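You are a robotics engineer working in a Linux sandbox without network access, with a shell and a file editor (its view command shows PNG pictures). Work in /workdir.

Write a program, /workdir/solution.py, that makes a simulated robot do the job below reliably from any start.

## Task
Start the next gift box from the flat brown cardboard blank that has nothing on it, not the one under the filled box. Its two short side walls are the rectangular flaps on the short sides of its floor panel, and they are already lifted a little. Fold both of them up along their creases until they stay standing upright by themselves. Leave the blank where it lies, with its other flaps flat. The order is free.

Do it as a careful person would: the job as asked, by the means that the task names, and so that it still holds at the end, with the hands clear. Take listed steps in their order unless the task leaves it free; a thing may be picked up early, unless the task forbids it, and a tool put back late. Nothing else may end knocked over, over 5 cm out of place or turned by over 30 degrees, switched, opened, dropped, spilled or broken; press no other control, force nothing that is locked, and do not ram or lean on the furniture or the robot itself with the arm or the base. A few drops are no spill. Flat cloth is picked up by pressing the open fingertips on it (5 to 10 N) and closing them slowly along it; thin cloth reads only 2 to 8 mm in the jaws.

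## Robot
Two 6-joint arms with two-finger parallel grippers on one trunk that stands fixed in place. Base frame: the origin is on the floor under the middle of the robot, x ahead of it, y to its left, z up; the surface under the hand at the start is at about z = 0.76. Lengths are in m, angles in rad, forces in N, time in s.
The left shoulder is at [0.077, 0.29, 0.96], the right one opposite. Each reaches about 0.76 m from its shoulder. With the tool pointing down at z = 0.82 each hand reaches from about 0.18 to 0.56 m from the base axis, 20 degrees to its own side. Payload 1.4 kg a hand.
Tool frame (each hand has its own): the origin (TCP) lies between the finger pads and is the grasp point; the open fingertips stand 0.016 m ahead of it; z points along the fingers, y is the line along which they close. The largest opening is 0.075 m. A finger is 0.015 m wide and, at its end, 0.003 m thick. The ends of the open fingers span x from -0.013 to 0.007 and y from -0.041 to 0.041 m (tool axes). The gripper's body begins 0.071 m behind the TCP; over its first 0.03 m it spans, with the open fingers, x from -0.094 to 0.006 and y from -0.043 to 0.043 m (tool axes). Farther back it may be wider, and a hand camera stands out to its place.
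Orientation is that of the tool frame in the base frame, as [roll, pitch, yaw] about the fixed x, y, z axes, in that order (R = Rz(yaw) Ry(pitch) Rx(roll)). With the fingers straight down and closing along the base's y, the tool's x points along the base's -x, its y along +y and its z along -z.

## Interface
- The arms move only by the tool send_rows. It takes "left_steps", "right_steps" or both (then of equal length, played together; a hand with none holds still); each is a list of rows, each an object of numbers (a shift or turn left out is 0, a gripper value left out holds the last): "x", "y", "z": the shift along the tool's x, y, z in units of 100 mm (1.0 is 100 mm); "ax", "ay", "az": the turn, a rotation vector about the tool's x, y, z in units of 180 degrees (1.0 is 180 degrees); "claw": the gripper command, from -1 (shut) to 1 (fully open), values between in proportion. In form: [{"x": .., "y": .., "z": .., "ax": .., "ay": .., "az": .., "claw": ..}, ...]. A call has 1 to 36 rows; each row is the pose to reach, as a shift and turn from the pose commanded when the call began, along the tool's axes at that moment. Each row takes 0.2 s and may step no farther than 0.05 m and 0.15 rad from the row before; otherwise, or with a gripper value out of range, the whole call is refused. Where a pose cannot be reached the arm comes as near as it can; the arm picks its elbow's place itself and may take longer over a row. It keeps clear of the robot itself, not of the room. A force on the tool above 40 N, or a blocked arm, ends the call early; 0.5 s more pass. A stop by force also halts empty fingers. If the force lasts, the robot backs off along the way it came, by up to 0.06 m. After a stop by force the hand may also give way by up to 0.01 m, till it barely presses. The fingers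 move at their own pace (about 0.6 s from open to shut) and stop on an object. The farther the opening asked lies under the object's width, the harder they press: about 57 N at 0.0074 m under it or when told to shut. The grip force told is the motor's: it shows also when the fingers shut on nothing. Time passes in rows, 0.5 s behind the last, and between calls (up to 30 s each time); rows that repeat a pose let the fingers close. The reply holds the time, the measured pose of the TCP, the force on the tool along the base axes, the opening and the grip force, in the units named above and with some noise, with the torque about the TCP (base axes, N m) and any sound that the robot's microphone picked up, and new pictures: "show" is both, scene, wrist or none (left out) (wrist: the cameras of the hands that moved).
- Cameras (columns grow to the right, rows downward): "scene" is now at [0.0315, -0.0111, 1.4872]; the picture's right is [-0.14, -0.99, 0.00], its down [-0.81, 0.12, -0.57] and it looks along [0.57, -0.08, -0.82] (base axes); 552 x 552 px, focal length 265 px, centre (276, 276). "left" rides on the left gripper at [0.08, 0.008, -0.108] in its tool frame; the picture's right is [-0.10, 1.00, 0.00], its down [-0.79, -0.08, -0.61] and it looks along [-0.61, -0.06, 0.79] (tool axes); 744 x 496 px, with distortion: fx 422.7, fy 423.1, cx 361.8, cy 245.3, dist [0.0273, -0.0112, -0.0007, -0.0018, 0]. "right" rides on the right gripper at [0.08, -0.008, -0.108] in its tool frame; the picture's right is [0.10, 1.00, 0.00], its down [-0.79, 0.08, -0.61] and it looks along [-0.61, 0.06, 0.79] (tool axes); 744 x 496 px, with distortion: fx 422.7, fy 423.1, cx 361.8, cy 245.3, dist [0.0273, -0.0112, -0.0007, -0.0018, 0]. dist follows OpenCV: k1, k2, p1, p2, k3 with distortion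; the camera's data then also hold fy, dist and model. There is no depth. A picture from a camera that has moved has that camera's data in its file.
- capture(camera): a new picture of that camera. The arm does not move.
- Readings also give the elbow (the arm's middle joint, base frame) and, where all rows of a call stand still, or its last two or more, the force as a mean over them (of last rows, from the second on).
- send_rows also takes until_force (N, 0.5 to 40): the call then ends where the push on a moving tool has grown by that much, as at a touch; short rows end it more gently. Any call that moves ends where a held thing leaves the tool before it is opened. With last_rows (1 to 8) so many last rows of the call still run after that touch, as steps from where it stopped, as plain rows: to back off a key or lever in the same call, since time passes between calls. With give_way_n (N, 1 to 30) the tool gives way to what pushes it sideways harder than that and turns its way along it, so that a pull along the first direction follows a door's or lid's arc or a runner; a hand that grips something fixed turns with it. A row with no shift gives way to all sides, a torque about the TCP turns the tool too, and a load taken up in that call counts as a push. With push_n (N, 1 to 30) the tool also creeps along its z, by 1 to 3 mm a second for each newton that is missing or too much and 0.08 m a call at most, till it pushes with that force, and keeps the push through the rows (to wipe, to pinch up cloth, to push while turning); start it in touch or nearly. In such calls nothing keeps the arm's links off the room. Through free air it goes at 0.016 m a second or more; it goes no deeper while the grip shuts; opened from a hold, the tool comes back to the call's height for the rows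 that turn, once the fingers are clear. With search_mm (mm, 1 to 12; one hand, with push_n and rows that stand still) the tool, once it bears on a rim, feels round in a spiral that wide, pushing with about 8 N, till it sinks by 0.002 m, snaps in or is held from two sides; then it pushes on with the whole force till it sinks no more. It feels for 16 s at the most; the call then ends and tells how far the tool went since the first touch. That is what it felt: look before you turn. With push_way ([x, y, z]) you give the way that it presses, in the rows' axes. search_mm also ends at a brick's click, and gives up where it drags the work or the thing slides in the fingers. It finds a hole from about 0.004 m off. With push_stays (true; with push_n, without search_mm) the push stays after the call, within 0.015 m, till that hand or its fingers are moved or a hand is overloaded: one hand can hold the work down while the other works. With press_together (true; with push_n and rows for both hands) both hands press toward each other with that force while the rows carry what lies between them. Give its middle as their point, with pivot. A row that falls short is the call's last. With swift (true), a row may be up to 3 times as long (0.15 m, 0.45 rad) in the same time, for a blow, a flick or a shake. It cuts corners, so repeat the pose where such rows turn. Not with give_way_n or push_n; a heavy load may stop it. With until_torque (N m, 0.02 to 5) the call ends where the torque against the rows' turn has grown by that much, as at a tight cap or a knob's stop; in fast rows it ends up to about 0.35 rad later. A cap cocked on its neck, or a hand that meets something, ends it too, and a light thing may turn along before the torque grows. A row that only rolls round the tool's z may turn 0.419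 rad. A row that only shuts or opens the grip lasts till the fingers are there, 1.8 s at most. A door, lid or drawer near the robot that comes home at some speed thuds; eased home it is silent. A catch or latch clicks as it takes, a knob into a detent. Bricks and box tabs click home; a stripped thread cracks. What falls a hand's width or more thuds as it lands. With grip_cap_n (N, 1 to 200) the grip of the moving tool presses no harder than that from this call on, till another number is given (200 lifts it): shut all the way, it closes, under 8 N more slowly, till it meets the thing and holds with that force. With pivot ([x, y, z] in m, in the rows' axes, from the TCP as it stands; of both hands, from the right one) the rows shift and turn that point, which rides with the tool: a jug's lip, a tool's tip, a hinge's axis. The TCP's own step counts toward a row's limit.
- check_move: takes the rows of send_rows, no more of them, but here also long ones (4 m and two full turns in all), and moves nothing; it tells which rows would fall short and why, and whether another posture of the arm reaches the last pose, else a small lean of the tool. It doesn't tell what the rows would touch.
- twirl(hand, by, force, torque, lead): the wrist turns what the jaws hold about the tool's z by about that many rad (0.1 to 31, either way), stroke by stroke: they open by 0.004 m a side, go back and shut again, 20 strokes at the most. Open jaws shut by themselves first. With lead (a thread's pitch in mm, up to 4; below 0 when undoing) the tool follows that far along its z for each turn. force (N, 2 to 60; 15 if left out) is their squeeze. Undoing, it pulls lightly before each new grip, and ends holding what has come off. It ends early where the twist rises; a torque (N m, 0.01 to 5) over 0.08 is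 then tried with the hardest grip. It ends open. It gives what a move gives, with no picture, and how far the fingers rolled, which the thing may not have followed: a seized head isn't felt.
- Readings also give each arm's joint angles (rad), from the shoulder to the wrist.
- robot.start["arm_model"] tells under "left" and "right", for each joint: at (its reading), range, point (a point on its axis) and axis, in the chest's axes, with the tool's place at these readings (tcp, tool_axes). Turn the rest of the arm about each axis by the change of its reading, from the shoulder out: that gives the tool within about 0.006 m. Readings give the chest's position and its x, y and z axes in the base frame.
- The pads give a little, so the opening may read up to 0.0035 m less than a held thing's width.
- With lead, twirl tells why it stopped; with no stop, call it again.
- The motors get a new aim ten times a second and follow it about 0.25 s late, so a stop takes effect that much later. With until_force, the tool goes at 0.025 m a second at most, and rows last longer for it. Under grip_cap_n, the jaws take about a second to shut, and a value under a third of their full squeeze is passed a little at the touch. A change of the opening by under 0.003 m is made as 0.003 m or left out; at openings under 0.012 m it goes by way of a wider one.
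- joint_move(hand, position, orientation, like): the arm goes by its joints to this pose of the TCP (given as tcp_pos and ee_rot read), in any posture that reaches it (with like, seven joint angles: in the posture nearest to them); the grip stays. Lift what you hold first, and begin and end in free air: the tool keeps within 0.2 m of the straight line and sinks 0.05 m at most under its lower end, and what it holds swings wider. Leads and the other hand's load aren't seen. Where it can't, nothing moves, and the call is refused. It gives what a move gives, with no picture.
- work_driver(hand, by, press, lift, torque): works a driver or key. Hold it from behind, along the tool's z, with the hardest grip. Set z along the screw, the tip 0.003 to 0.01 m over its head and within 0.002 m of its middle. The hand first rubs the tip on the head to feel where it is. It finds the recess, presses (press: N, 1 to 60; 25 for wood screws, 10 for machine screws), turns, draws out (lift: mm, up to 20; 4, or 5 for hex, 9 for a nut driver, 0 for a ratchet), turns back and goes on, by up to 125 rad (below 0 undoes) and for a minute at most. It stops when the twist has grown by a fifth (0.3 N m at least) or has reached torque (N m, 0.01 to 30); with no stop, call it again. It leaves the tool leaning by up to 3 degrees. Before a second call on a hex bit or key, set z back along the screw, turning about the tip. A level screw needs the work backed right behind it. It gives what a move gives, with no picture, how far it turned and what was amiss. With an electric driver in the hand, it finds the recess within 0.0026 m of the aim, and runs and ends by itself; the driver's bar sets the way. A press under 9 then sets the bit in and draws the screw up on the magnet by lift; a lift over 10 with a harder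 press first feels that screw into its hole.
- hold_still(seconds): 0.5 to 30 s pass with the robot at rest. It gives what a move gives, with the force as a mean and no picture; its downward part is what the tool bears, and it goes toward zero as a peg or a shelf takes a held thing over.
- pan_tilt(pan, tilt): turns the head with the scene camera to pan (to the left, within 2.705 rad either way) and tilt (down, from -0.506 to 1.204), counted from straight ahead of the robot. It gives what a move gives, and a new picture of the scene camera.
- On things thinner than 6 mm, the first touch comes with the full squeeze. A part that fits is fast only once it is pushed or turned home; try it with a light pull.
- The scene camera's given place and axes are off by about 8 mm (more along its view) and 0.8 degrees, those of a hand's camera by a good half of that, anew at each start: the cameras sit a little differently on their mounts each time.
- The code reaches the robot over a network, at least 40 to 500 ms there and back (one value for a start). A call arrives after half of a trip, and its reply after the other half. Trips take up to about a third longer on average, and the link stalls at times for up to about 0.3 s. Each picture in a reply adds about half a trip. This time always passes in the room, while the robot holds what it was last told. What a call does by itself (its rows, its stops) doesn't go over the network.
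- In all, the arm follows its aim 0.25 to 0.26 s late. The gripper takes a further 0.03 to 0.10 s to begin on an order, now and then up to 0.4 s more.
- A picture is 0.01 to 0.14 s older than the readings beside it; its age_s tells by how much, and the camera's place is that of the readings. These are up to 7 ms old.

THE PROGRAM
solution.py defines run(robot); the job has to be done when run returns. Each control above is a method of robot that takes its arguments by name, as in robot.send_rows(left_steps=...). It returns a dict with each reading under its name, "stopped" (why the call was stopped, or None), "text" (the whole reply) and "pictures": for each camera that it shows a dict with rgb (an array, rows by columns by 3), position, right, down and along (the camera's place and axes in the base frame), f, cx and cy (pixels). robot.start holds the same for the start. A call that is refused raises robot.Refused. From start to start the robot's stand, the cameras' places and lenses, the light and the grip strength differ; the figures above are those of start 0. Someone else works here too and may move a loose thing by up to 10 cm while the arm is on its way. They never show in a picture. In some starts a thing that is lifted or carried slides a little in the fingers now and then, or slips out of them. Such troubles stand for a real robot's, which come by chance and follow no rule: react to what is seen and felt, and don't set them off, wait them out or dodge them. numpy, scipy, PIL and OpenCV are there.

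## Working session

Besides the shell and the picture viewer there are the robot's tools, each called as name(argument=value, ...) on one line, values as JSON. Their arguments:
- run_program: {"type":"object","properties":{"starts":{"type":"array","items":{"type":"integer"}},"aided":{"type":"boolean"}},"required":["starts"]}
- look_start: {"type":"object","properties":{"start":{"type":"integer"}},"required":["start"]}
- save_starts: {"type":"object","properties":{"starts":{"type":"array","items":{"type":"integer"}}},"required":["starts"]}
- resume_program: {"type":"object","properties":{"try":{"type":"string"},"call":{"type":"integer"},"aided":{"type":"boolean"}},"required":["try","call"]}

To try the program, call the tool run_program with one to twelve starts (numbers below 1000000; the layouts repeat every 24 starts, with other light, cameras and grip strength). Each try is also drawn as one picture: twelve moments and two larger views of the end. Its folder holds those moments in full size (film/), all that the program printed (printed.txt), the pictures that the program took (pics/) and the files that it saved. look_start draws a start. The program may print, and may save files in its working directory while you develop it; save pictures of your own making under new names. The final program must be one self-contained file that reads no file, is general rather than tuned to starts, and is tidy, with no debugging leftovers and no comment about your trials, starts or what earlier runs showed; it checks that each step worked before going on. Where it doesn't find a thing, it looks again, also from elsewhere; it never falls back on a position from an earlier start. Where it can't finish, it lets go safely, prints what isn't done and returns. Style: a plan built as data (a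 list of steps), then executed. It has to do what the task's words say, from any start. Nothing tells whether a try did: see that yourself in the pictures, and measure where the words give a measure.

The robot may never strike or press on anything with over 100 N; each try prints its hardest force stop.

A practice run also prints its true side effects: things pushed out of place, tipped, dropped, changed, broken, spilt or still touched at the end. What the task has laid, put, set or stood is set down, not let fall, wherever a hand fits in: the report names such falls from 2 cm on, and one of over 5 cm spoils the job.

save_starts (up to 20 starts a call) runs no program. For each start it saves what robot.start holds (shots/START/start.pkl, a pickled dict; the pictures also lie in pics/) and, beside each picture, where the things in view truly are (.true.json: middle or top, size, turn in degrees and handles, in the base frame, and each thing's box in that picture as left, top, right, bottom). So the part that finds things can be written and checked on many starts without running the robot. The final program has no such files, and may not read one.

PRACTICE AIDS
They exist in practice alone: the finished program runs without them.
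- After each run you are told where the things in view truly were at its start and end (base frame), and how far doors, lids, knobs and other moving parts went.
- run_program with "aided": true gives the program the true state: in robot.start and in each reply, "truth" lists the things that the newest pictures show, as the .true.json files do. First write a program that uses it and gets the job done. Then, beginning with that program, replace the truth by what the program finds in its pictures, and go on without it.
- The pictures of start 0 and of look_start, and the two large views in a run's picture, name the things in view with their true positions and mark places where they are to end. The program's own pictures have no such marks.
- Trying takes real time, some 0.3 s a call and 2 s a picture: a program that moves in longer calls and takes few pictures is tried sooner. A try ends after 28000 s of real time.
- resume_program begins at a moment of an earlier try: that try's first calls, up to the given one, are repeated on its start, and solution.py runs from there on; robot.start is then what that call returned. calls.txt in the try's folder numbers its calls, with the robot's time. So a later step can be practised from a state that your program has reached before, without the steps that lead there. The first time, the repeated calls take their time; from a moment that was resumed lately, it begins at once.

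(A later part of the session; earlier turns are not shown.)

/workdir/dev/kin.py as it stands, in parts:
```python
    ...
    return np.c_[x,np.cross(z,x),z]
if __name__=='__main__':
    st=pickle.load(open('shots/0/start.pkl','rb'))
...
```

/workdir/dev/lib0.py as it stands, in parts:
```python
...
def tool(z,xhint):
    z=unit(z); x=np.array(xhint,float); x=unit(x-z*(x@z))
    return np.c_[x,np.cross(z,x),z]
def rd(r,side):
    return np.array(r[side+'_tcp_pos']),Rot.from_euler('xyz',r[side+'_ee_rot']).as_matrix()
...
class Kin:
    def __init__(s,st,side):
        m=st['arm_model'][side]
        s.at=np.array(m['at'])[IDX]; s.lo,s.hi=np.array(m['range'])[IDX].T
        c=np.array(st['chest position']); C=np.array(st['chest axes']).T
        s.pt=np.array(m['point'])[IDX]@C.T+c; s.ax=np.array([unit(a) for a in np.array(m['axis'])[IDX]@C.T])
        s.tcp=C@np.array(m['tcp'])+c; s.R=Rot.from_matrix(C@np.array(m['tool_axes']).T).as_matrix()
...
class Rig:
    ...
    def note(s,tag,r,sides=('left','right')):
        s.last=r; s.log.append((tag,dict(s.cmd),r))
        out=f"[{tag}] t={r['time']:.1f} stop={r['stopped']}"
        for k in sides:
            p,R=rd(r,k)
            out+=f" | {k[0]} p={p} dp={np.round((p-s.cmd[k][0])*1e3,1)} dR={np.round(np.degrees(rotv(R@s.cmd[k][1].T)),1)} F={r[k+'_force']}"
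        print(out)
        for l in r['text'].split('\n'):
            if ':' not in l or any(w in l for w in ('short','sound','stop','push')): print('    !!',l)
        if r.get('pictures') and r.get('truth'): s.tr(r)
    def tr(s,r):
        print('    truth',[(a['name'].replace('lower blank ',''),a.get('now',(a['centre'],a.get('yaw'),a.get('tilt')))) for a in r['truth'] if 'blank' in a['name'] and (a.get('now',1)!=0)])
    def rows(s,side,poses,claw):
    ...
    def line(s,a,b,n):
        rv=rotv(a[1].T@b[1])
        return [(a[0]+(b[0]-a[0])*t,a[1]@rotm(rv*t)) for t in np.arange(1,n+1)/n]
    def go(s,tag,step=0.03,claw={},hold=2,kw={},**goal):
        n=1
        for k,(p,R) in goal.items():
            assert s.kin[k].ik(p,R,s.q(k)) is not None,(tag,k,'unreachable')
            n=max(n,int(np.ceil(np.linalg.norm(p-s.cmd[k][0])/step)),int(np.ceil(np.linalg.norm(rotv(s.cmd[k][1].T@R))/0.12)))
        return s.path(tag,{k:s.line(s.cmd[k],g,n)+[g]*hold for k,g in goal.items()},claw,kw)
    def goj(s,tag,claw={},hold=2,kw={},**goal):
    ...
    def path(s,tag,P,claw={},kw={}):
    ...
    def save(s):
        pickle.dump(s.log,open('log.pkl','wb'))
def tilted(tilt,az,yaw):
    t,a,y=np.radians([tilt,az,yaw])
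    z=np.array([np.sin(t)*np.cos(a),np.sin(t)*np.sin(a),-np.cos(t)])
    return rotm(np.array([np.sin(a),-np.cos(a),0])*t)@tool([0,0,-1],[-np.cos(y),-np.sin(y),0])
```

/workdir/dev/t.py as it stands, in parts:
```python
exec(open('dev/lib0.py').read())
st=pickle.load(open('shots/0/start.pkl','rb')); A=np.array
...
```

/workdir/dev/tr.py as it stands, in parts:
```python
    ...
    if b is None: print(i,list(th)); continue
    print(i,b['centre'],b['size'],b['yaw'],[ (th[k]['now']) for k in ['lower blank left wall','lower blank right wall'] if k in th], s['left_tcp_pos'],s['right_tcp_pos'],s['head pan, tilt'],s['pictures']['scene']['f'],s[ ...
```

View /workdir/dev/v.png

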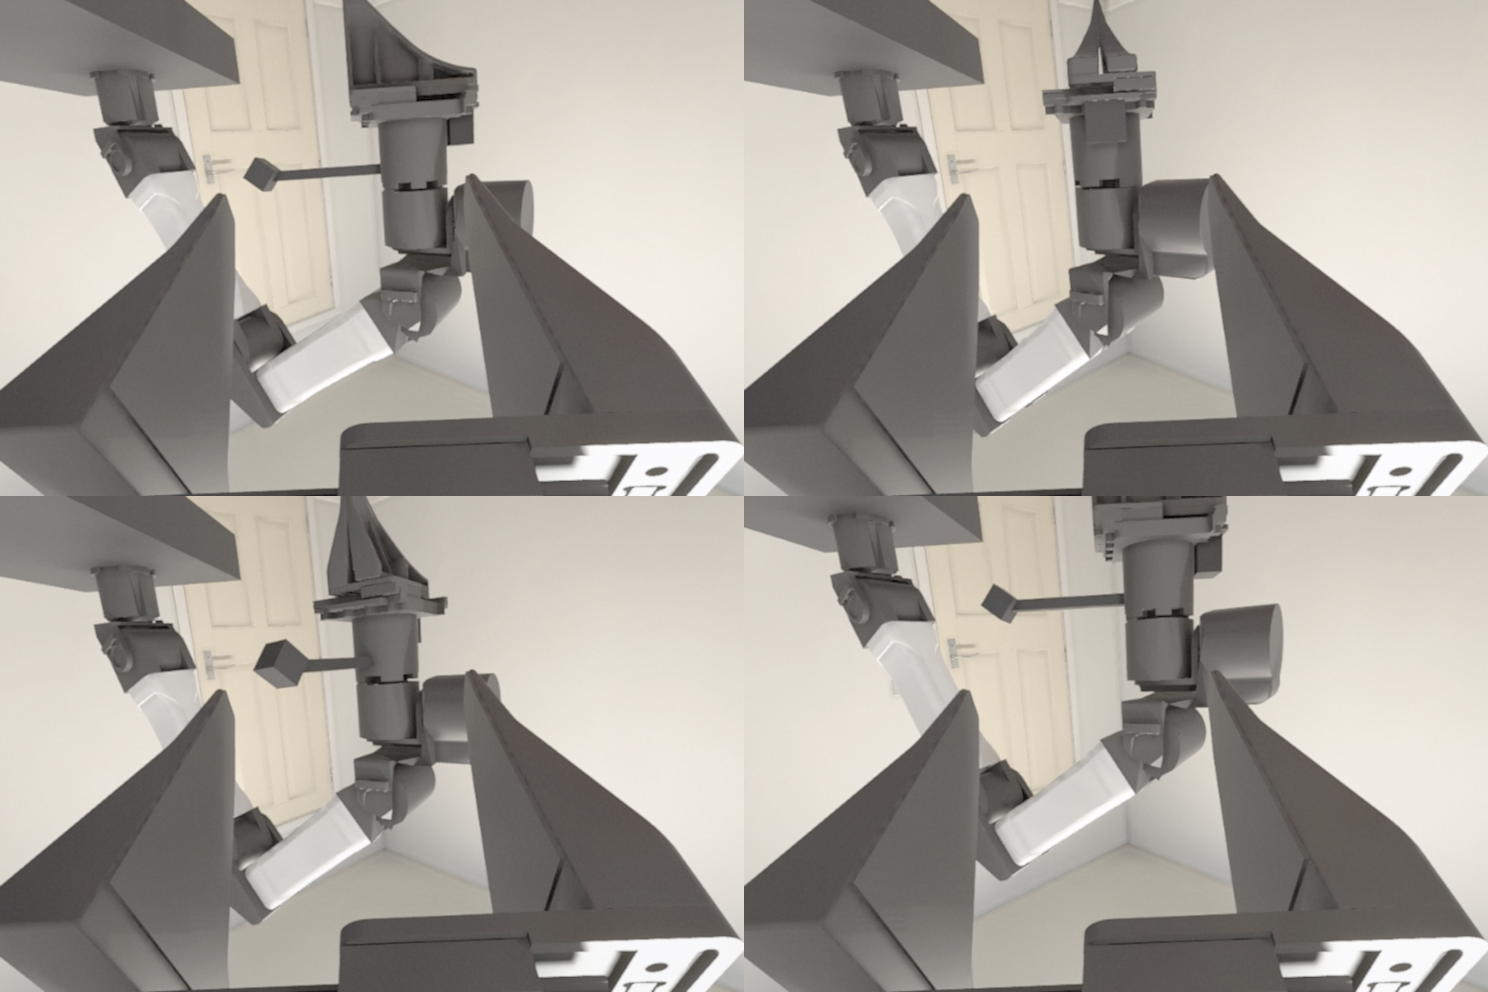

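View /workdir/dev/v2.png

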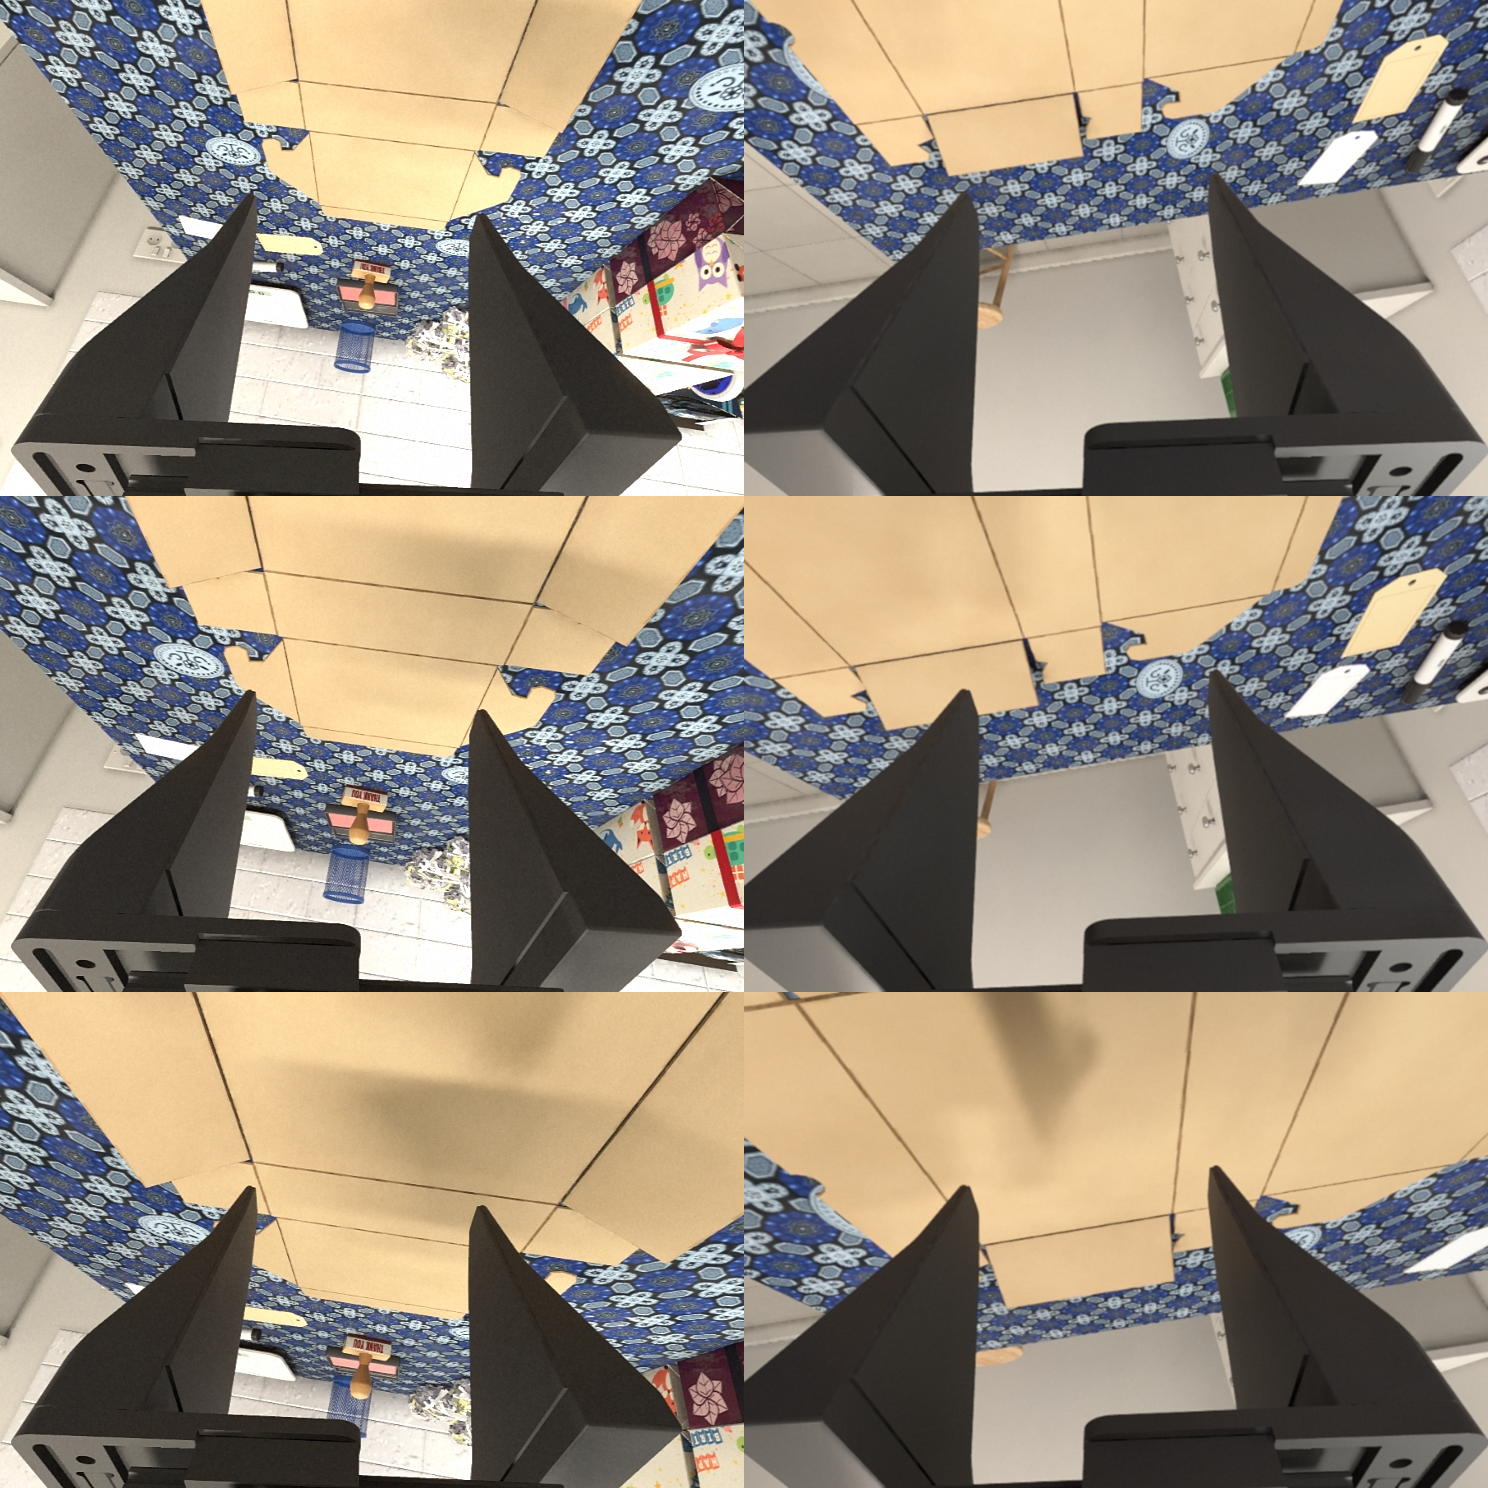

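```bash
cd /workdir; cat > dev/rect.py <<'E'
exec(open('dev/lib0.py').read())
log=pickle.load(open('runs/005_start0/log.pkl','rb'))
def proj(pic,P):
    Rc=np.array([pic['right'],pic['down'],pic['along']]); c=(P-pic['position'])@Rc.T
    K=np.array([[pic['f'],0,pic['cx']],[0,pic.get('fy',pic['f']),pic['cy']],[0,0,1]])
    x,y=c[:,0]/c[:,2],c[:,1]/c[:,2]; k1,k2,p1,p2,k3=pic.get('dist',np.zeros(5)); r=x*x+y*y; g=1+k1*r+k2*r*r
    return np.c_[K[0,0]*(x*g+2*p1*x*y+p2*(r+2*x*x))+K[0,2],K[1,1]*(y*g+p1*(r+2*y*y)+2*p2*x*y)+K[1,2]]
ims=[];last=None
for tag,cmd,r in log:
    if 'right_tcp_pos' in r: last=r
    if tag=='cap left':
        p,R=rd(last,'right'); pic=r['pictures']['left']
        k=len(ims)
        a,b=np.meshgrid(np.arange(-130,110,0.33)*1e-3,np.arange(-200,40,0.33)*1e-3)
        P=np.c_[a.ravel(),0*a.ravel(),b.ravel()] if k!=1 else np.c_[0*a.ravel()-0.04,a.ravel(),b.ravel()]
        uv=proj(pic,P@R.T+p).astype('float32').reshape(*a.shape,2)
        im=cv2.remap(pic['rgb'][:,:,::-1].copy(),uv[...,0],uv[...,1],cv2.INTER_CUBIC); im=(255*(im/255.)**0.6).astype('uint8')
        for t in range(-200,120,20):
            x=int((t+130)/0.33); y=int((t+200)/0.33)
            cv2.line(im,(x,0),(x,800),(0,200,0),1); cv2.line(im,(0,y),(800,y),(0,200,0),1)
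            cv2.putText(im,str(t),(x,12),0,0.4,(0,0,255)); cv2.putText(im,str(t),(0,y),0,0.4,(0,0,255))
        ims.append(im)
cv2.imwrite('dev/v.png',np.hstack(ims[:2]))
E
python3 dev/rect.py
```

```text
(no output)
```

View /workdir/dev/v.png

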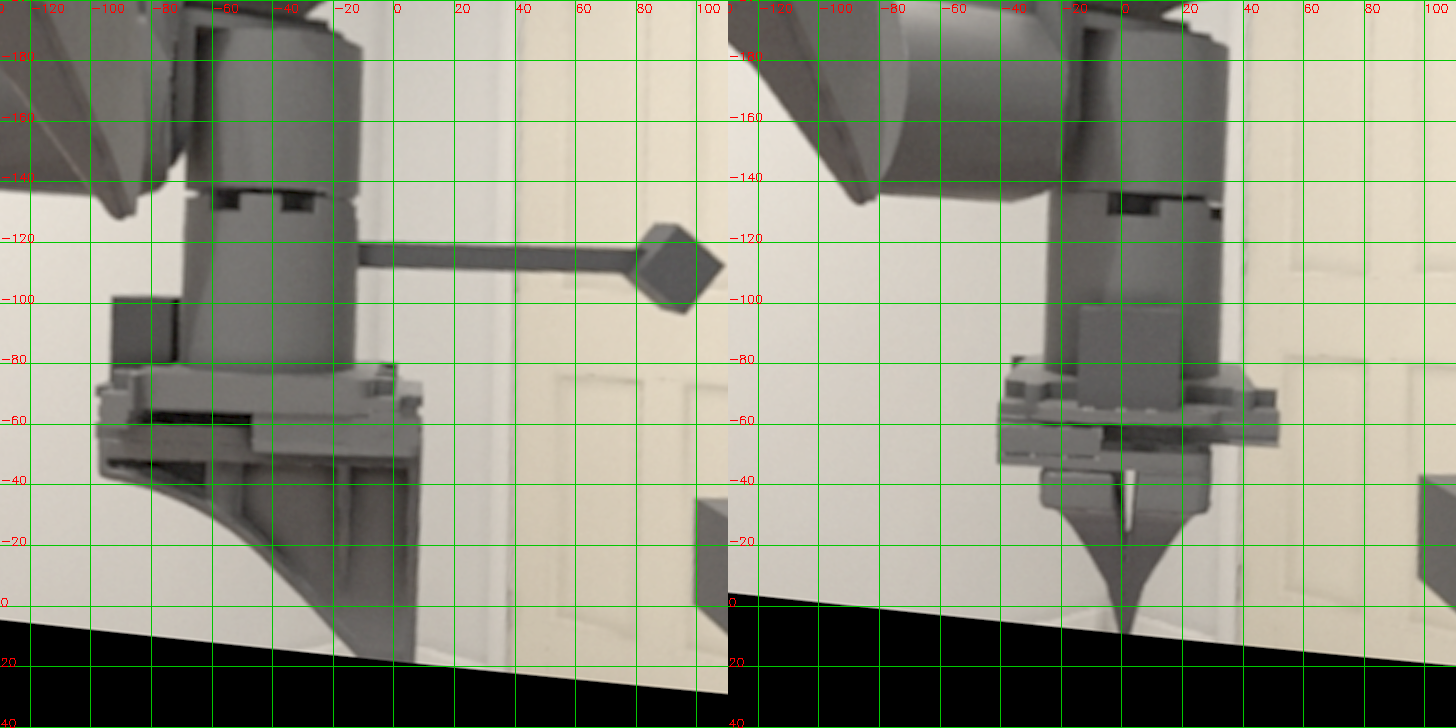

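```bash
cd /workdir; sed -i "s/if r.get('pictures') and r.get('truth'): s.tr(r)/if r.get('truth'): s.tr(r)/" dev/lib0.py
python3 - <<'E'
s=open('/workdir/dev/lib0.py').read()
s=s.replace("""a.get('now',(a['centre'],a.get('yaw'),a.get('tilt'))))""","""a.get('now',(*a['centre'],a.get('yaw'),a.get('tilt'))))""").replace(".replace('lower blank ','')",".replace('lower blank ','').replace('flat box ','')")
open('/workdir/dev/lib0.py','w').write(s)
E
cat > dev/e3.py <<'E'
def blank(r):
    b=[a for a in r['truth'] if a['name']=='flat box blank'][0]; y=np.radians(b['yaw'])
    return np.array(b['centre']),np.array([np.cos(y),np.sin(y),0]),np.array([-np.sin(y),np.cos(y),0])
def run(robot):
    g=Rig(robot); A=np.array
    try:
        c,u,v=blank(robot.start)
        RL=tool(-Z+u*np.tan(np.radians(28)),-v)
        def L(d,h): return (c-u*(0.089+d)+Z*h-0.016*RL[:,2],RL)
        def arc(a0,a1,r,n): return [L(r*np.cos(a),r*np.sin(a)) for a in np.radians(np.linspace(a0,a1,n))]
        g.goj('over',left=L(0.085,0.10),right=(A([0.30,-0.33,1.02]),tilted(20,0,0)),claw=dict(right=-1,left=-1))
        robot.pan_tilt(pan=0.0,tilt=1.0)
        g.go('down',left=L(0.08,0.014),step=0.015,kw=dict(show='both'))
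        g.go('in',left=L(0.045,0.014),step=0.005,kw=dict(show='wrist'))
        g.path('a45',dict(left=arc(20,45,0.047,6)),kw=dict(show='wrist'))
        g.path('a70',dict(left=arc(45,70,0.047,6)))
        g.path('a90',dict(left=arc(70,90,0.047,6)),kw=dict(show='both'))
        g.path('back',dict(left=arc(90,40,0.047,10)),kw=dict(show='wrist'))
        for a in (105,120):
            g.path(f'a{a}',dict(left=arc(40,a,0.047,16)),kw=dict(show='wrist'))
            g.path('back',dict(left=arc(a,40,0.047,16)))
            g.note('wait',robot.hold_still(seconds=5),['left'])
        g.go('up',left=L(0.06,0.12),kw=dict(show='both'))
    finally: g.save()
E
cat dev/lib0.py dev/e3.py > solution.py
```

```text
(no output)
```

run_program(starts=[0], aided=true)

```text
start 0: the program ran to its end; ended at 46 s after 15 calls; force stops 0; side effects: none; picture: runs/006_start0/film.png
truly, at the start (base frame, m): lower blank left wall middle [0.42, 0.061, 0.776], turned to 30.0 degrees (shut 90.0, open 0.0); lower blank right wall middle [0.584, -0.103, 0.776], turned to 30.0 degrees (shut 90.0, open 0.0); lower blank left front tab middle [0.347, -0.011, 0.761], turned to 0.0 degrees (shut 90.0, open 0.0); lower blank left back tab middle [0.487, 0.135, 0.761], turned to 0.0 degrees (shut 90.0, open 0.0); lower blank front wall middle [0.432, -0.091, 0.761], turned to 0.0 degrees (shut 90.0, open 0.0); gift with a red bow middle [0.391, 0.401, 0.859], turned -44.0 degrees; lower blank right front tab middle [0.513, -0.176, 0.761], turned to -0.0 degrees (shut 90.0, open 0.0); maroon gift middle [0.39, 0.403, 0.792], turned -45.0 degrees; flat box blank middle [0.502, -0.021, 0.761], turned -45.0 degrees; lower blank left lid wing middle [0.559, 0.191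, 0.761], turned to 0.0 degrees (shut 90.0, open 0.0); lower blank back wall middle [0.572, 0.049, 0.761], turned to 0.0 degrees (shut 90.0, open 0.0); lower blank lid middle [0.642, 0.119, 0.761], turned to -0.0 degrees (shut 90.0, open 0.0); lower blank right back tab middle [0.658, -0.036, 0.761], turned to 0.0 degrees (shut 90.0, open 0.0); lower blank tuck flap middle [0.698, 0.176, 0.761], turned to -0.0 degrees (shut 90.0, open 0.0)
truly, at the end (base frame, m): lower blank left wall middle [0.449, 0.03, 0.79], turned to 110.0 degrees (shut 90.0, open 0.0); lower blank right wall middle [0.589, -0.106, 0.776], turned to 29.9 degrees (shut 90.0, open 0.0); lower blank left back tab middle [0.489, 0.13, 0.761], turned to 0.0 degrees (shut 90.0, open 0.0); lower blank left front tab middle [0.351, -0.018, 0.761], turned to 0.1 degrees (shut 90.0, open 0.0); flat box blank middle [0.506, -0.026, 0.761], turned -44.0 degrees; lower blank back wall middle [0.576, 0.046, 0.761], turned to -0.0 degrees (shut 90.0, open 0.0); lower blank left lid wing middle [0.56, 0.187, 0.761], turned to 0.1 degrees (shut 90.0, open 0.0); lower blank front wall middle [0.437, -0.097, 0.761], turned to 0.1 degrees (shut 90.0, open 0.0); lower blank lid middle [0.644, 0.117, 0.761], turned to 0.0 degrees (shut 90.0, open 0.0); gift with a red bow middle [0.391, 0.401, 0.859], turned -44.0 degrees; maroon gift middle [0.39, 0.403, 0.792], turned -45.0 degrees; lower blank right front tab middle [0.52, -0.181, 0.761], turned to -0.0 degrees (shut 90.0, open 0.0); lower blank right back tab middle [0.663, -0.038, 0.761], turned to 0.0 degrees (shut 90.0, open 0.0); lower blank tuck flap middle [0.699, 0.174, 0.761], turned to -0.0 degrees (shut 90.0, open 0.0); lower blank right lid wing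 middle [0.717, 0.035, 0.761], turned to 0.0 degrees (shut 90.0, open 0.0)
truly, parts that move: lower blank left wall turns from 90 (shut) to 0 (open) degrees: 30 at the start, 30 to 110 on the way, 110 at the end; lower blank right wall turns from 90 (shut) to 0 (open) degrees: 30 at the start, 29.9 to 30 on the way, 29.9 at the end; lower blank left front tab turns from 90 (shut) to 0 (open) degrees: 0 at the start, 0 to 0.1 on the way, 0.1 at the end; lower blank left back tab turns from 90 (shut) to 0 (open) degrees: 0 at the start, 0 to 0 on the way, 0 at the end; lower blank front wall turns from 90 (shut) to 0 (open) degrees: 0 at the start, 0 to 0.1 on the way, 0.1 at the end; lower blank right front tab turns from 90 (shut) to 0 (open) degrees: -0 at the start, -0 to -0 on the way, -0 at the end; lower blank left lid wing turns from 90 (shut) to 0 (open) degrees: 0 at the start, 0 to 0.1 on the way, 0.1 at the end; lower blank back wall turns from 90 (shut) to 0 (open) degrees: 0 at the start, 0 to 0 on the way, -0 at the end
] F=[-0.6, 1.1, -1.6]
    truth [('left wall', 39.7), ('right wall', 30.0), ('blank', (0.504, -0.023, 0.761, -45.0, 0))]
[a70] t=12.6 stop=None | l p=[0.4207 0.0593 0.8187] dp=[-1.7  0.7 -0.6] dR=[ 0.   0.  -0.4] F=[-3.6, 1.5, 1.0]
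    truth [('left wall', 64.3), ('right wall', 30.0), ('blank', (0.504, -0.024, 0.761, -45.0, 0))]
[a90] t=14.4 stop=None | l p=[0.4332 0.0479 0.8249] dp=[-0.6  0.7  2.8] dR=[-0.1 -0.3 -0.3] F=[-5.0, 2.3, 0.0]
    truth [('left wall', 83.3), ('right wall', 29.9), ('blank', (0.504, -0.024, 0.761, -45.0, 0))]
[back] t=17.2 stop=None | l p=[0.4073 0.0727 0.801 ] dp=[-1.  -0.  -4.3] dR=[0.9 0.7 0.3] F=[1.9, -2.2, -0.3]
    truth [('left wall', 83.6), ('right wall', 29.9), ('blank', (0.504, -0.024, 0.761, -45.0, 0))]
[a105] t=21.1 stop=None | l p=[0.4423 0.0397 0.8241] dp=[-0.1  1.1  3.6] dR=[-0.1 -0.3 -0.3] F=[-2.4, 1.4, -0.6]
    truth [('left wall', 98.3), ('right wall', 29.9), ('blank', (0.504, -0.024, 0.761, -45.0, 0))]
[back] t=25.1 stop=None | l p=[0.407  0.0733 0.8007] dp=[-1.3  0.6 -4.6] dR=[0.8 0.7 0.3] F=[3.6, -2.0, -2.3]
    truth [('left wall', 98.3), ('right wall', 29.9), ('blank', (0.504, -0.024, 0.761, -45.0, 0))]
[wait] t=30.7 stop=None | l p=[0.4069 0.0735 0.8007] dp=[-1.4  0.8 -4.6] dR=[0.9 0.7 0.3] F=[2.5, -1.5, -1.8]
    truth [('left wall', 98.3), ('right wall', 29.9), ('blank', (0.504, -0.024, 0.761, -45.0, 0))]
[a120] t=34.5 stop=None | l p=[0.4496 0.0319 0.8187] dp=[-0.8  1.3  2.9] dR=[-0.1 -0.2 -0.4] F=[-5.5, 2.5, 1.0]
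    truth [('left wall', 110.0), ('right wall', 29.9), ('blank', (0.506, -0.026, 0.761, -44.0, 0)), ('left front tab', 0.1), ('front wall', 0.1), ('left lid wing', 0.1)]
[back] t=38.4 stop=None | l p=[0.4073 0.0727 0.801 ] dp=[-1.  -0.  -4.3] dR=[0.8 0.6 0.3] F=[3.0, -3.0, -1.6]
    truth [('left wall', 110.0), ('right wall', 29.9), ('left front tab', 0.1), ('blank', (0.506, -0.026, 0.761, -44.0, 0)), ('front wall', 0.1), ('left lid wing', 0.1)]
[wait] t=44.1 stop=None | l p=[0.4072 0.0729 0.801 ] dp=[-1.1  0.2 -4.3] dR=[0.8 0.6 0.3] F=[2.3, -1.4, -1.9]
    truth [('left wall', 110.0), ('right wall', 29.9), ('left front tab', 0.1), ('blank', (0.506, -0.026, 0.761, -44.0, 0)), ('front wall', 0.1), ('left lid wing', 0.1)]
[up] t=45.9 stop=None | l p=[0.3896 0.0908 0.888 ] dp=[-1.7  1.1 -7.1] dR=[0.8 0.6 0.3] F=[0.4, -1.1, -1.6]
    truth [('left wall', 110.0), ('right wall', 29.9), ('left front tab', 0.1), ('blank', (0.506, -0.026, 0.761, -44.0, 0)), ('left lid wing', 0.1), ('front wall', 0.1)]
```

```bash
cd /workdir/runs/006_start0; head -8 printed.txt; ls pics/*.png | tr '\n' ' '; python3 -c "
import cv2,numpy as np,glob
f=sorted(x for x in glob.glob('pics/*left.png') if '000' not in x)
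a=[cv2.imread(n) for n in f]
cv2.imwrite('/workdir/dev/v2.png',np.vstack([np.hstack([a[0],a[1]]),np.hstack([a[2],a[3]]),np.hstack([a[4],a[-1]])]))
"
```

```text
[over] t=2.6 stop=None | l p=[0.3736 0.107  0.8728] dp=[-0.  -0.3 -2.3] dR=[ 0.9  0.2 -0.4] F=[2.6, -1.7, 0.4] | r p=[ 0.3002 -0.3307  1.0202] dp=[ 0.2 -0.7  0.2] dR=[ 0.   0.3 -0.3] F=[2.0, -0.2, 2.2]
    truth [('left wall', 30.0), ('right wall', 30.0), ('blank', (0.502, -0.021, 0.761, -45.0, 0))]
[down] t=6.2 stop=None | l p=[0.3807 0.104  0.7927] dp=[3.5 0.2 3.6] dR=[ 0.5 -0.6 -0.2] F=[0.4, -0.6, 3.1]
    truth [('left wall', 30.0), ('right wall', 30.0), ('blank', (0.502, -0.021, 0.761, -45.0, 0))]
[in] t=8.8 stop=None | l p=[0.4017 0.0798 0.791 ] dp=[-0.2  0.7  1.9] dR=[-0.1 -0.3 -0.4] F=[-3.4, 1.5, 1.2]
    truth [('left wall', 30.0), ('right wall', 30.0), ('blank', (0.502, -0.021, 0.761, -45.0, 0))]
[a45] t=10.7 stop=None | l p=[0.4063 0.0732 0.8012] dp=[-4.   2.5 -7.2] dR=[ 0.5  1.1 -0.3] F=[-0.6, 1.1, -1.6]
    truth [('left wall', 39.7), ('right wall', 30.0), ('blank', (0.504, -0.023, 0.761, -45.0, 0))]
pics/000_left.png pics/000_right.png pics/000_scene.png pics/002_scene.png pics/003_left.png pics/003_scene.png pics/004_left.png pics/005_left.png pics/008_left.png pics/008_scene.png pics/009_left.png pics/010_left.png pics/015_left.png pics/020_left.png pics/020_scene.png 
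```

View /workdir/dev/v2.png

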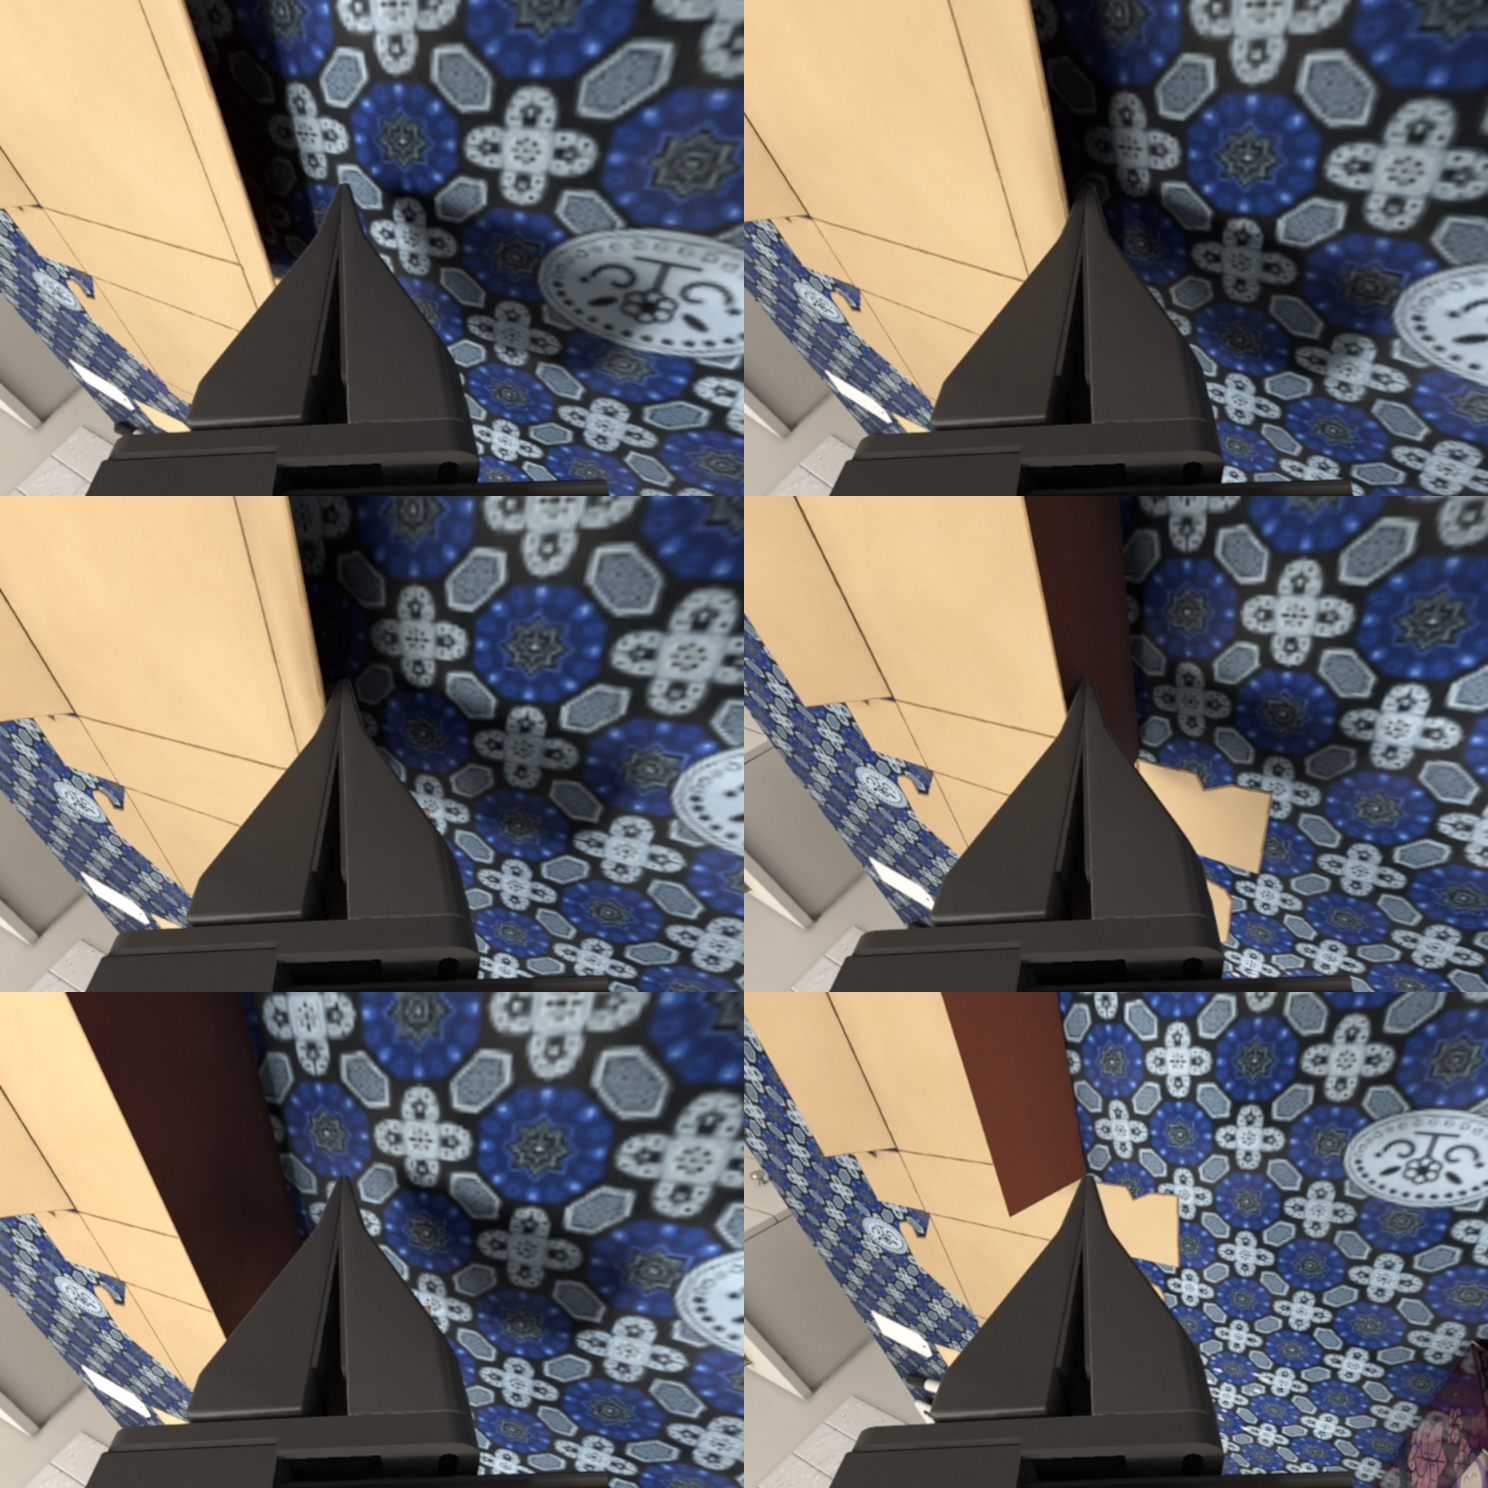

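```bash
cd /workdir; cat > dev/rect2.py <<'E'
exec(open('dev/lib0.py').read())
import json
def load(f):
    p=json.load(open(f+'.json')); p={k:(np.array(v,float) if isinstance(v,list) else v) for k,v in p.items()}; p['rgb']=cv2.imread(f+'.png')[:,:,::-1].copy(); return p
def K(p): return np.array([[p['f'],0,p['cx']],[0,p['fy'],p['cy']],[0,0,1]])
def rect(f,obj,img,ur,vr,s=0.25):
    p=load(f); obj=np.array([[*o,0] for o in obj],float)/1e3
    ok,rv,tv=cv2.solvePnP(obj,np.array(img,float),K(p),p['dist'],flags=cv2.SOLVEPNP_IPPE)
    rv,tv=cv2.solvePnPRefineLM(obj,np.array(img,float),K(p),p['dist'],rv,tv)
    print(f,np.abs(cv2.projectPoints(obj,rv,tv,K(p),p['dist'])[0][:,0]-img).max())
    a,b=np.meshgrid(np.arange(*ur,s),np.arange(vr[1],vr[0],-s))
    uv=cv2.projectPoints(np.c_[a.ravel(),b.ravel(),0*a.ravel()]/1e3,rv,tv,K(p),p['dist'])[0].astype('float32').reshape(*a.shape,2)
    im=cv2.remap(p['rgb'][:,:,::-1].copy(),uv[...,0],uv[...,1],cv2.INTER_CUBIC)
    for t in range(-200,320,20):
        x=int((t-ur[0])/s); y=int((vr[1]-t)/s)
        cv2.line(im,(x,0),(x,3000),(0,200,0),1); cv2.line(im,(0,y),(3000,y),(0,200,0),1)
        cv2.putText(im,str(t),(x,12),0,0.45,(0,0,255),2); cv2.putText(im,str(t),(0,y),0,0.45,(0,0,255),2)
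    return im
if __name__=='__main__':
    a=rect('shots/0/pics/000_right',[(89,-68.5),(-89,-68.5),(-89,68.5),(89,68.5)],[(364,251),(515,153),(582,244),(438,317)],(-180,180),(-150,300),0.3)
    cv2.imwrite('dev/v.png',a)
E
python3 dev/rect2.py
```

```text
shots/0/pics/000_right 0.42832743658115646
```

View /workdir/dev/v.png

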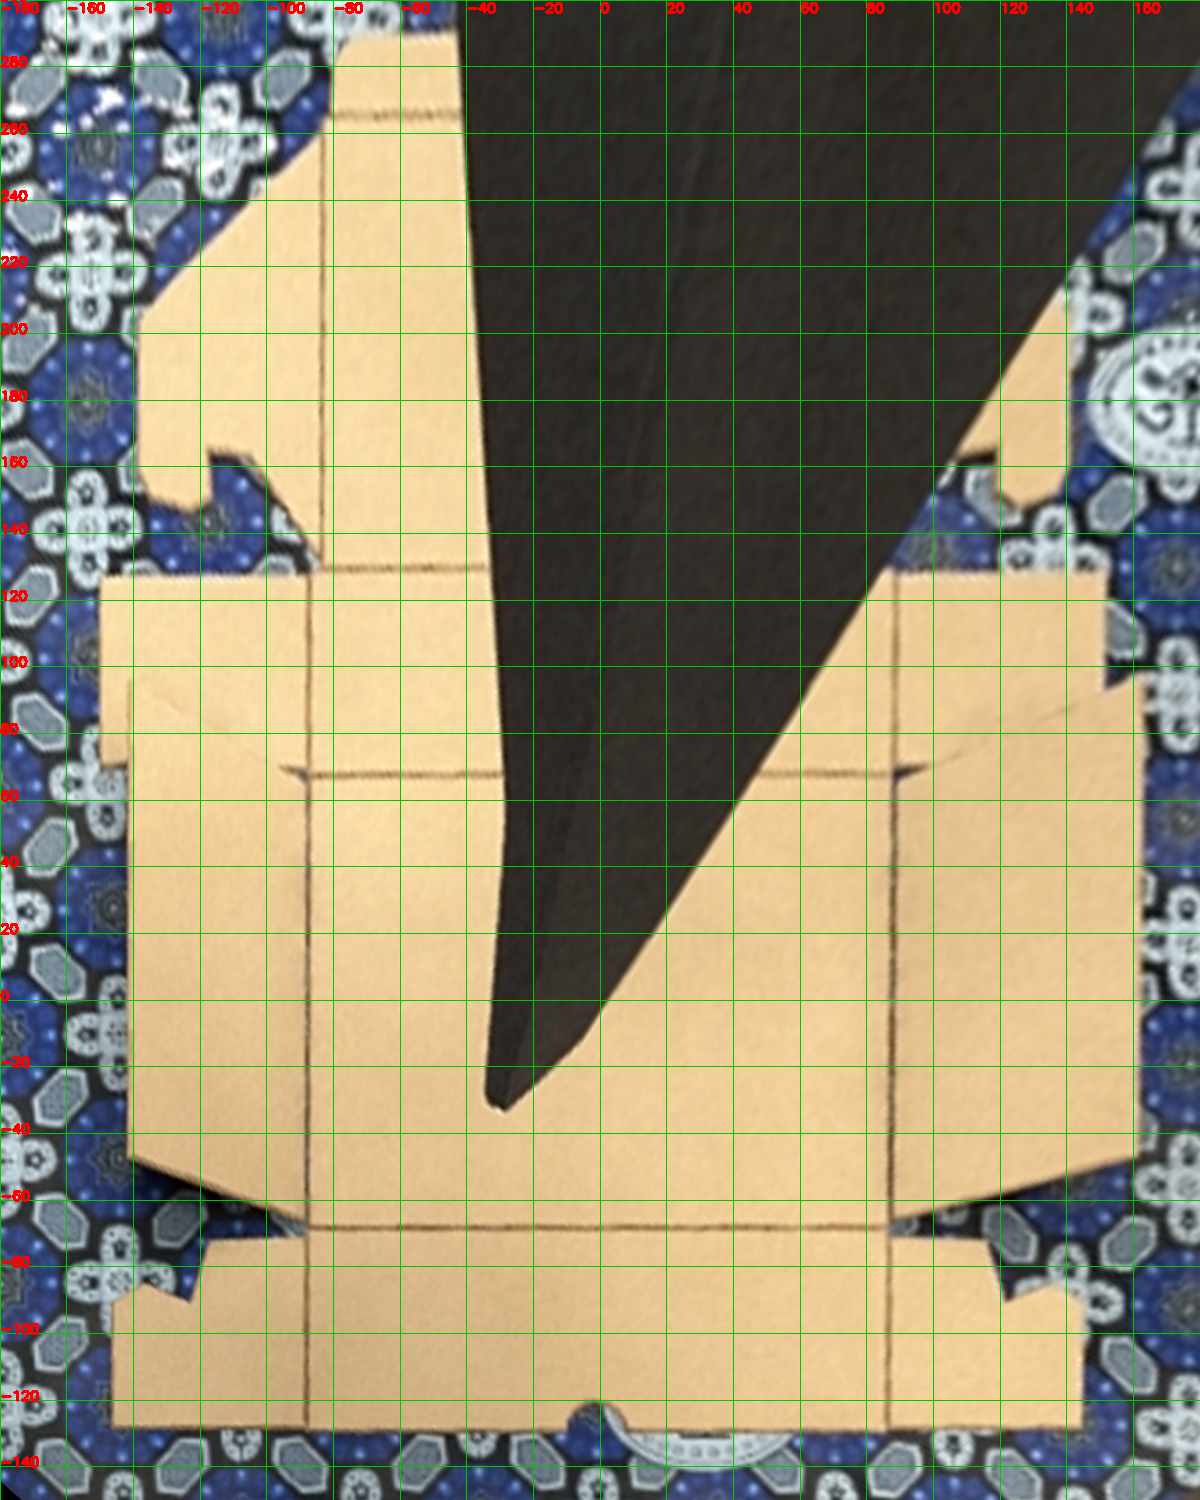

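```bash
cd /workdir; cat > dev/col.py <<'E'
import pickle,numpy as np,cv2
ims=[]
for i in range(24):
    s=pickle.load(open(f'shots/{i}/start.pkl','rb')); out=f'{i:2d}'
    for c in ['scene','left','right']:
        im=s['pictures'][c]['rgb'].astype(float); R,G,B=im.transpose(2,0,1)
        m=((G-B)/(G+B+40)>0.08)&(G>90)&(R-G<1.2*(G-B))
        m=cv2.erode(m.astype('uint8'),np.ones((9,9)))>0
        px=im[m]
        out+=f"  {c[0]} n={m.sum():6d} {np.median(px,0) if len(px) else 0} sat={(px[:,0]>250).mean() if len(px) else 0:.2f}"
        if c!='scene': ims.append(cv2.resize(s['pictures'][c]['rgb'][:,:,::-1],(248,165),interpolation=cv2.INTER_AREA))
    print(out)
cv2.imwrite('dev/v.png',np.vstack([np.hstack(ims[k*6:k*6+6]) for k in range(8)]))
E
python3 dev/col.py
```

```text
 0  s n=  5874 [203. 171. 127.] sat=0.00  l n= 50471 [253. 220. 167.] sat=0.60  r n= 45696 [235. 201. 149.] sat=0.03
 1  s n=  3539 [186. 154. 117.] sat=0.00  l n=101954 [195. 163. 124.] sat=0.00  r n= 27526 [133. 119.  94.] sat=0.00
 2  s n=  4974 [173. 146. 104.] sat=0.00  l n= 95685 [174. 144.  99.] sat=0.00  r n= 38780 [210. 175. 123.] sat=0.00
 3  s n=  3699 [179. 153. 115.] sat=0.00  l n=  7784 [193. 172. 128.] sat=0.05  r n= 35631 [184. 159. 122.] sat=0.00
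 4  s n=  4869 [171. 147. 108.] sat=0.00  l n=102015 [186. 162. 122.] sat=0.00  r n= 49727 [196. 170. 126.] sat=0.00
 5  s n=  6274 [175. 151. 116.] sat=0.00  l n= 87145 [208. 179. 139.] sat=0.00  r n= 81412 [200. 168. 128.] sat=0.00
 6  s n=  5925 [179. 166. 131.] sat=0.00  l n= 70359 [254. 221. 173.] sat=0.60  r n= 44872 [222. 189. 142.] sat=0.00
 7  s n=  3310 [181. 152. 112.] sat=0.00  l n= 81232 [249. 202. 146.] sat=0.48  r n= 89707 [242. 199. 146.] sat=0.23
 8  s n=  4138 [204. 176. 125.] sat=0.02  l n= 61060 [218. 188. 136.] sat=0.00  r n= 67255 [197. 166. 120.] sat=0.00
 9  s n=  3503 [189. 158. 115.] sat=0.00  l n= 94780 [199. 169. 129.] sat=0.00  r n= 55451 [201. 179. 141.] sat=0.00
10  s n=  4281 [187. 167. 131.] sat=0.00  l n= 90139 [234. 205. 158.] sat=0.01  r n= 49249 [220. 198. 160.] sat=0.00
11  s n=  4783 [159. 137. 100.] sat=0.00  l n=108241 [177. 146. 107.] sat=0.00  r n= 85832 [146. 128.  96.] sat=0.00
12  s n=  3732 [149. 133. 103.] sat=0.00  l n= 64688 [199. 176. 138.] sat=0.00  r n= 86054 [191. 163. 124.] sat=0.00
13  s n=  5475 [222. 182. 139.] sat=0.03  l n=100264 [196. 168. 127.] sat=0.00  r n= 67335 [178. 149. 112.] sat=0.00
14  s n=  2611 [166. 132.  91.] sat=0.00  l n= 90096 [190. 161. 116.] sat=0.00  r n= 86768 [167. 143. 101.] sat=0.00
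15  s n=  4727 [184. 153. 113.] sat=0.00  l n= 59479 [233. 197. 148.] sat=0.00  r n= 60727 [209. 171. 123.] sat=0.00
16  s n=  3767 [169. 150. 115.] sat=0.00  l n= 68794 [196. 178. 141.] sat=0.00  r n= 38330 [181. 169. 137.] sat=0.00
17  s n=  4953 [180. 159. 128.] sat=0.00  l n= 50836 [230. 190. 147.] sat=0.09  r n= 98460 [227. 193. 152.] sat=0.17
18  s n=  4646 [218. 185. 140.] sat=0.00  l n= 63825 [209. 177. 135.] sat=0.00  r n= 72259 [188. 164. 129.] sat=0.00
19  s n=  3912 [192. 163. 120.] sat=0.00  l n= 55611 [241. 206. 157.] sat=0.34  r n= 71706 [210. 181. 141.] sat=0.00
20  s n=  4105 [179. 150. 116.] sat=0.00  l n= 58271 [203. 169. 132.] sat=0.00  r n= 50654 [184. 160. 129.] sat=0.00
21  s n=  6783 [198. 165. 122.] sat=0.01  l n= 75378 [210. 182. 138.] sat=0.00  r n= 54991 [233. 204. 160.] sat=0.14
22  s n=  7105 [191. 162. 119.] sat=0.01  l n= 81672 [189. 159. 118.] sat=0.00  r n= 87641 [200. 177. 135.] sat=0.00
23  s n=  4971 [190. 160. 119.] sat=0.00  l n= 66873 [212. 182. 138.] sat=0.00  r n= 53680 [197. 171. 133.] sat=0.00
```

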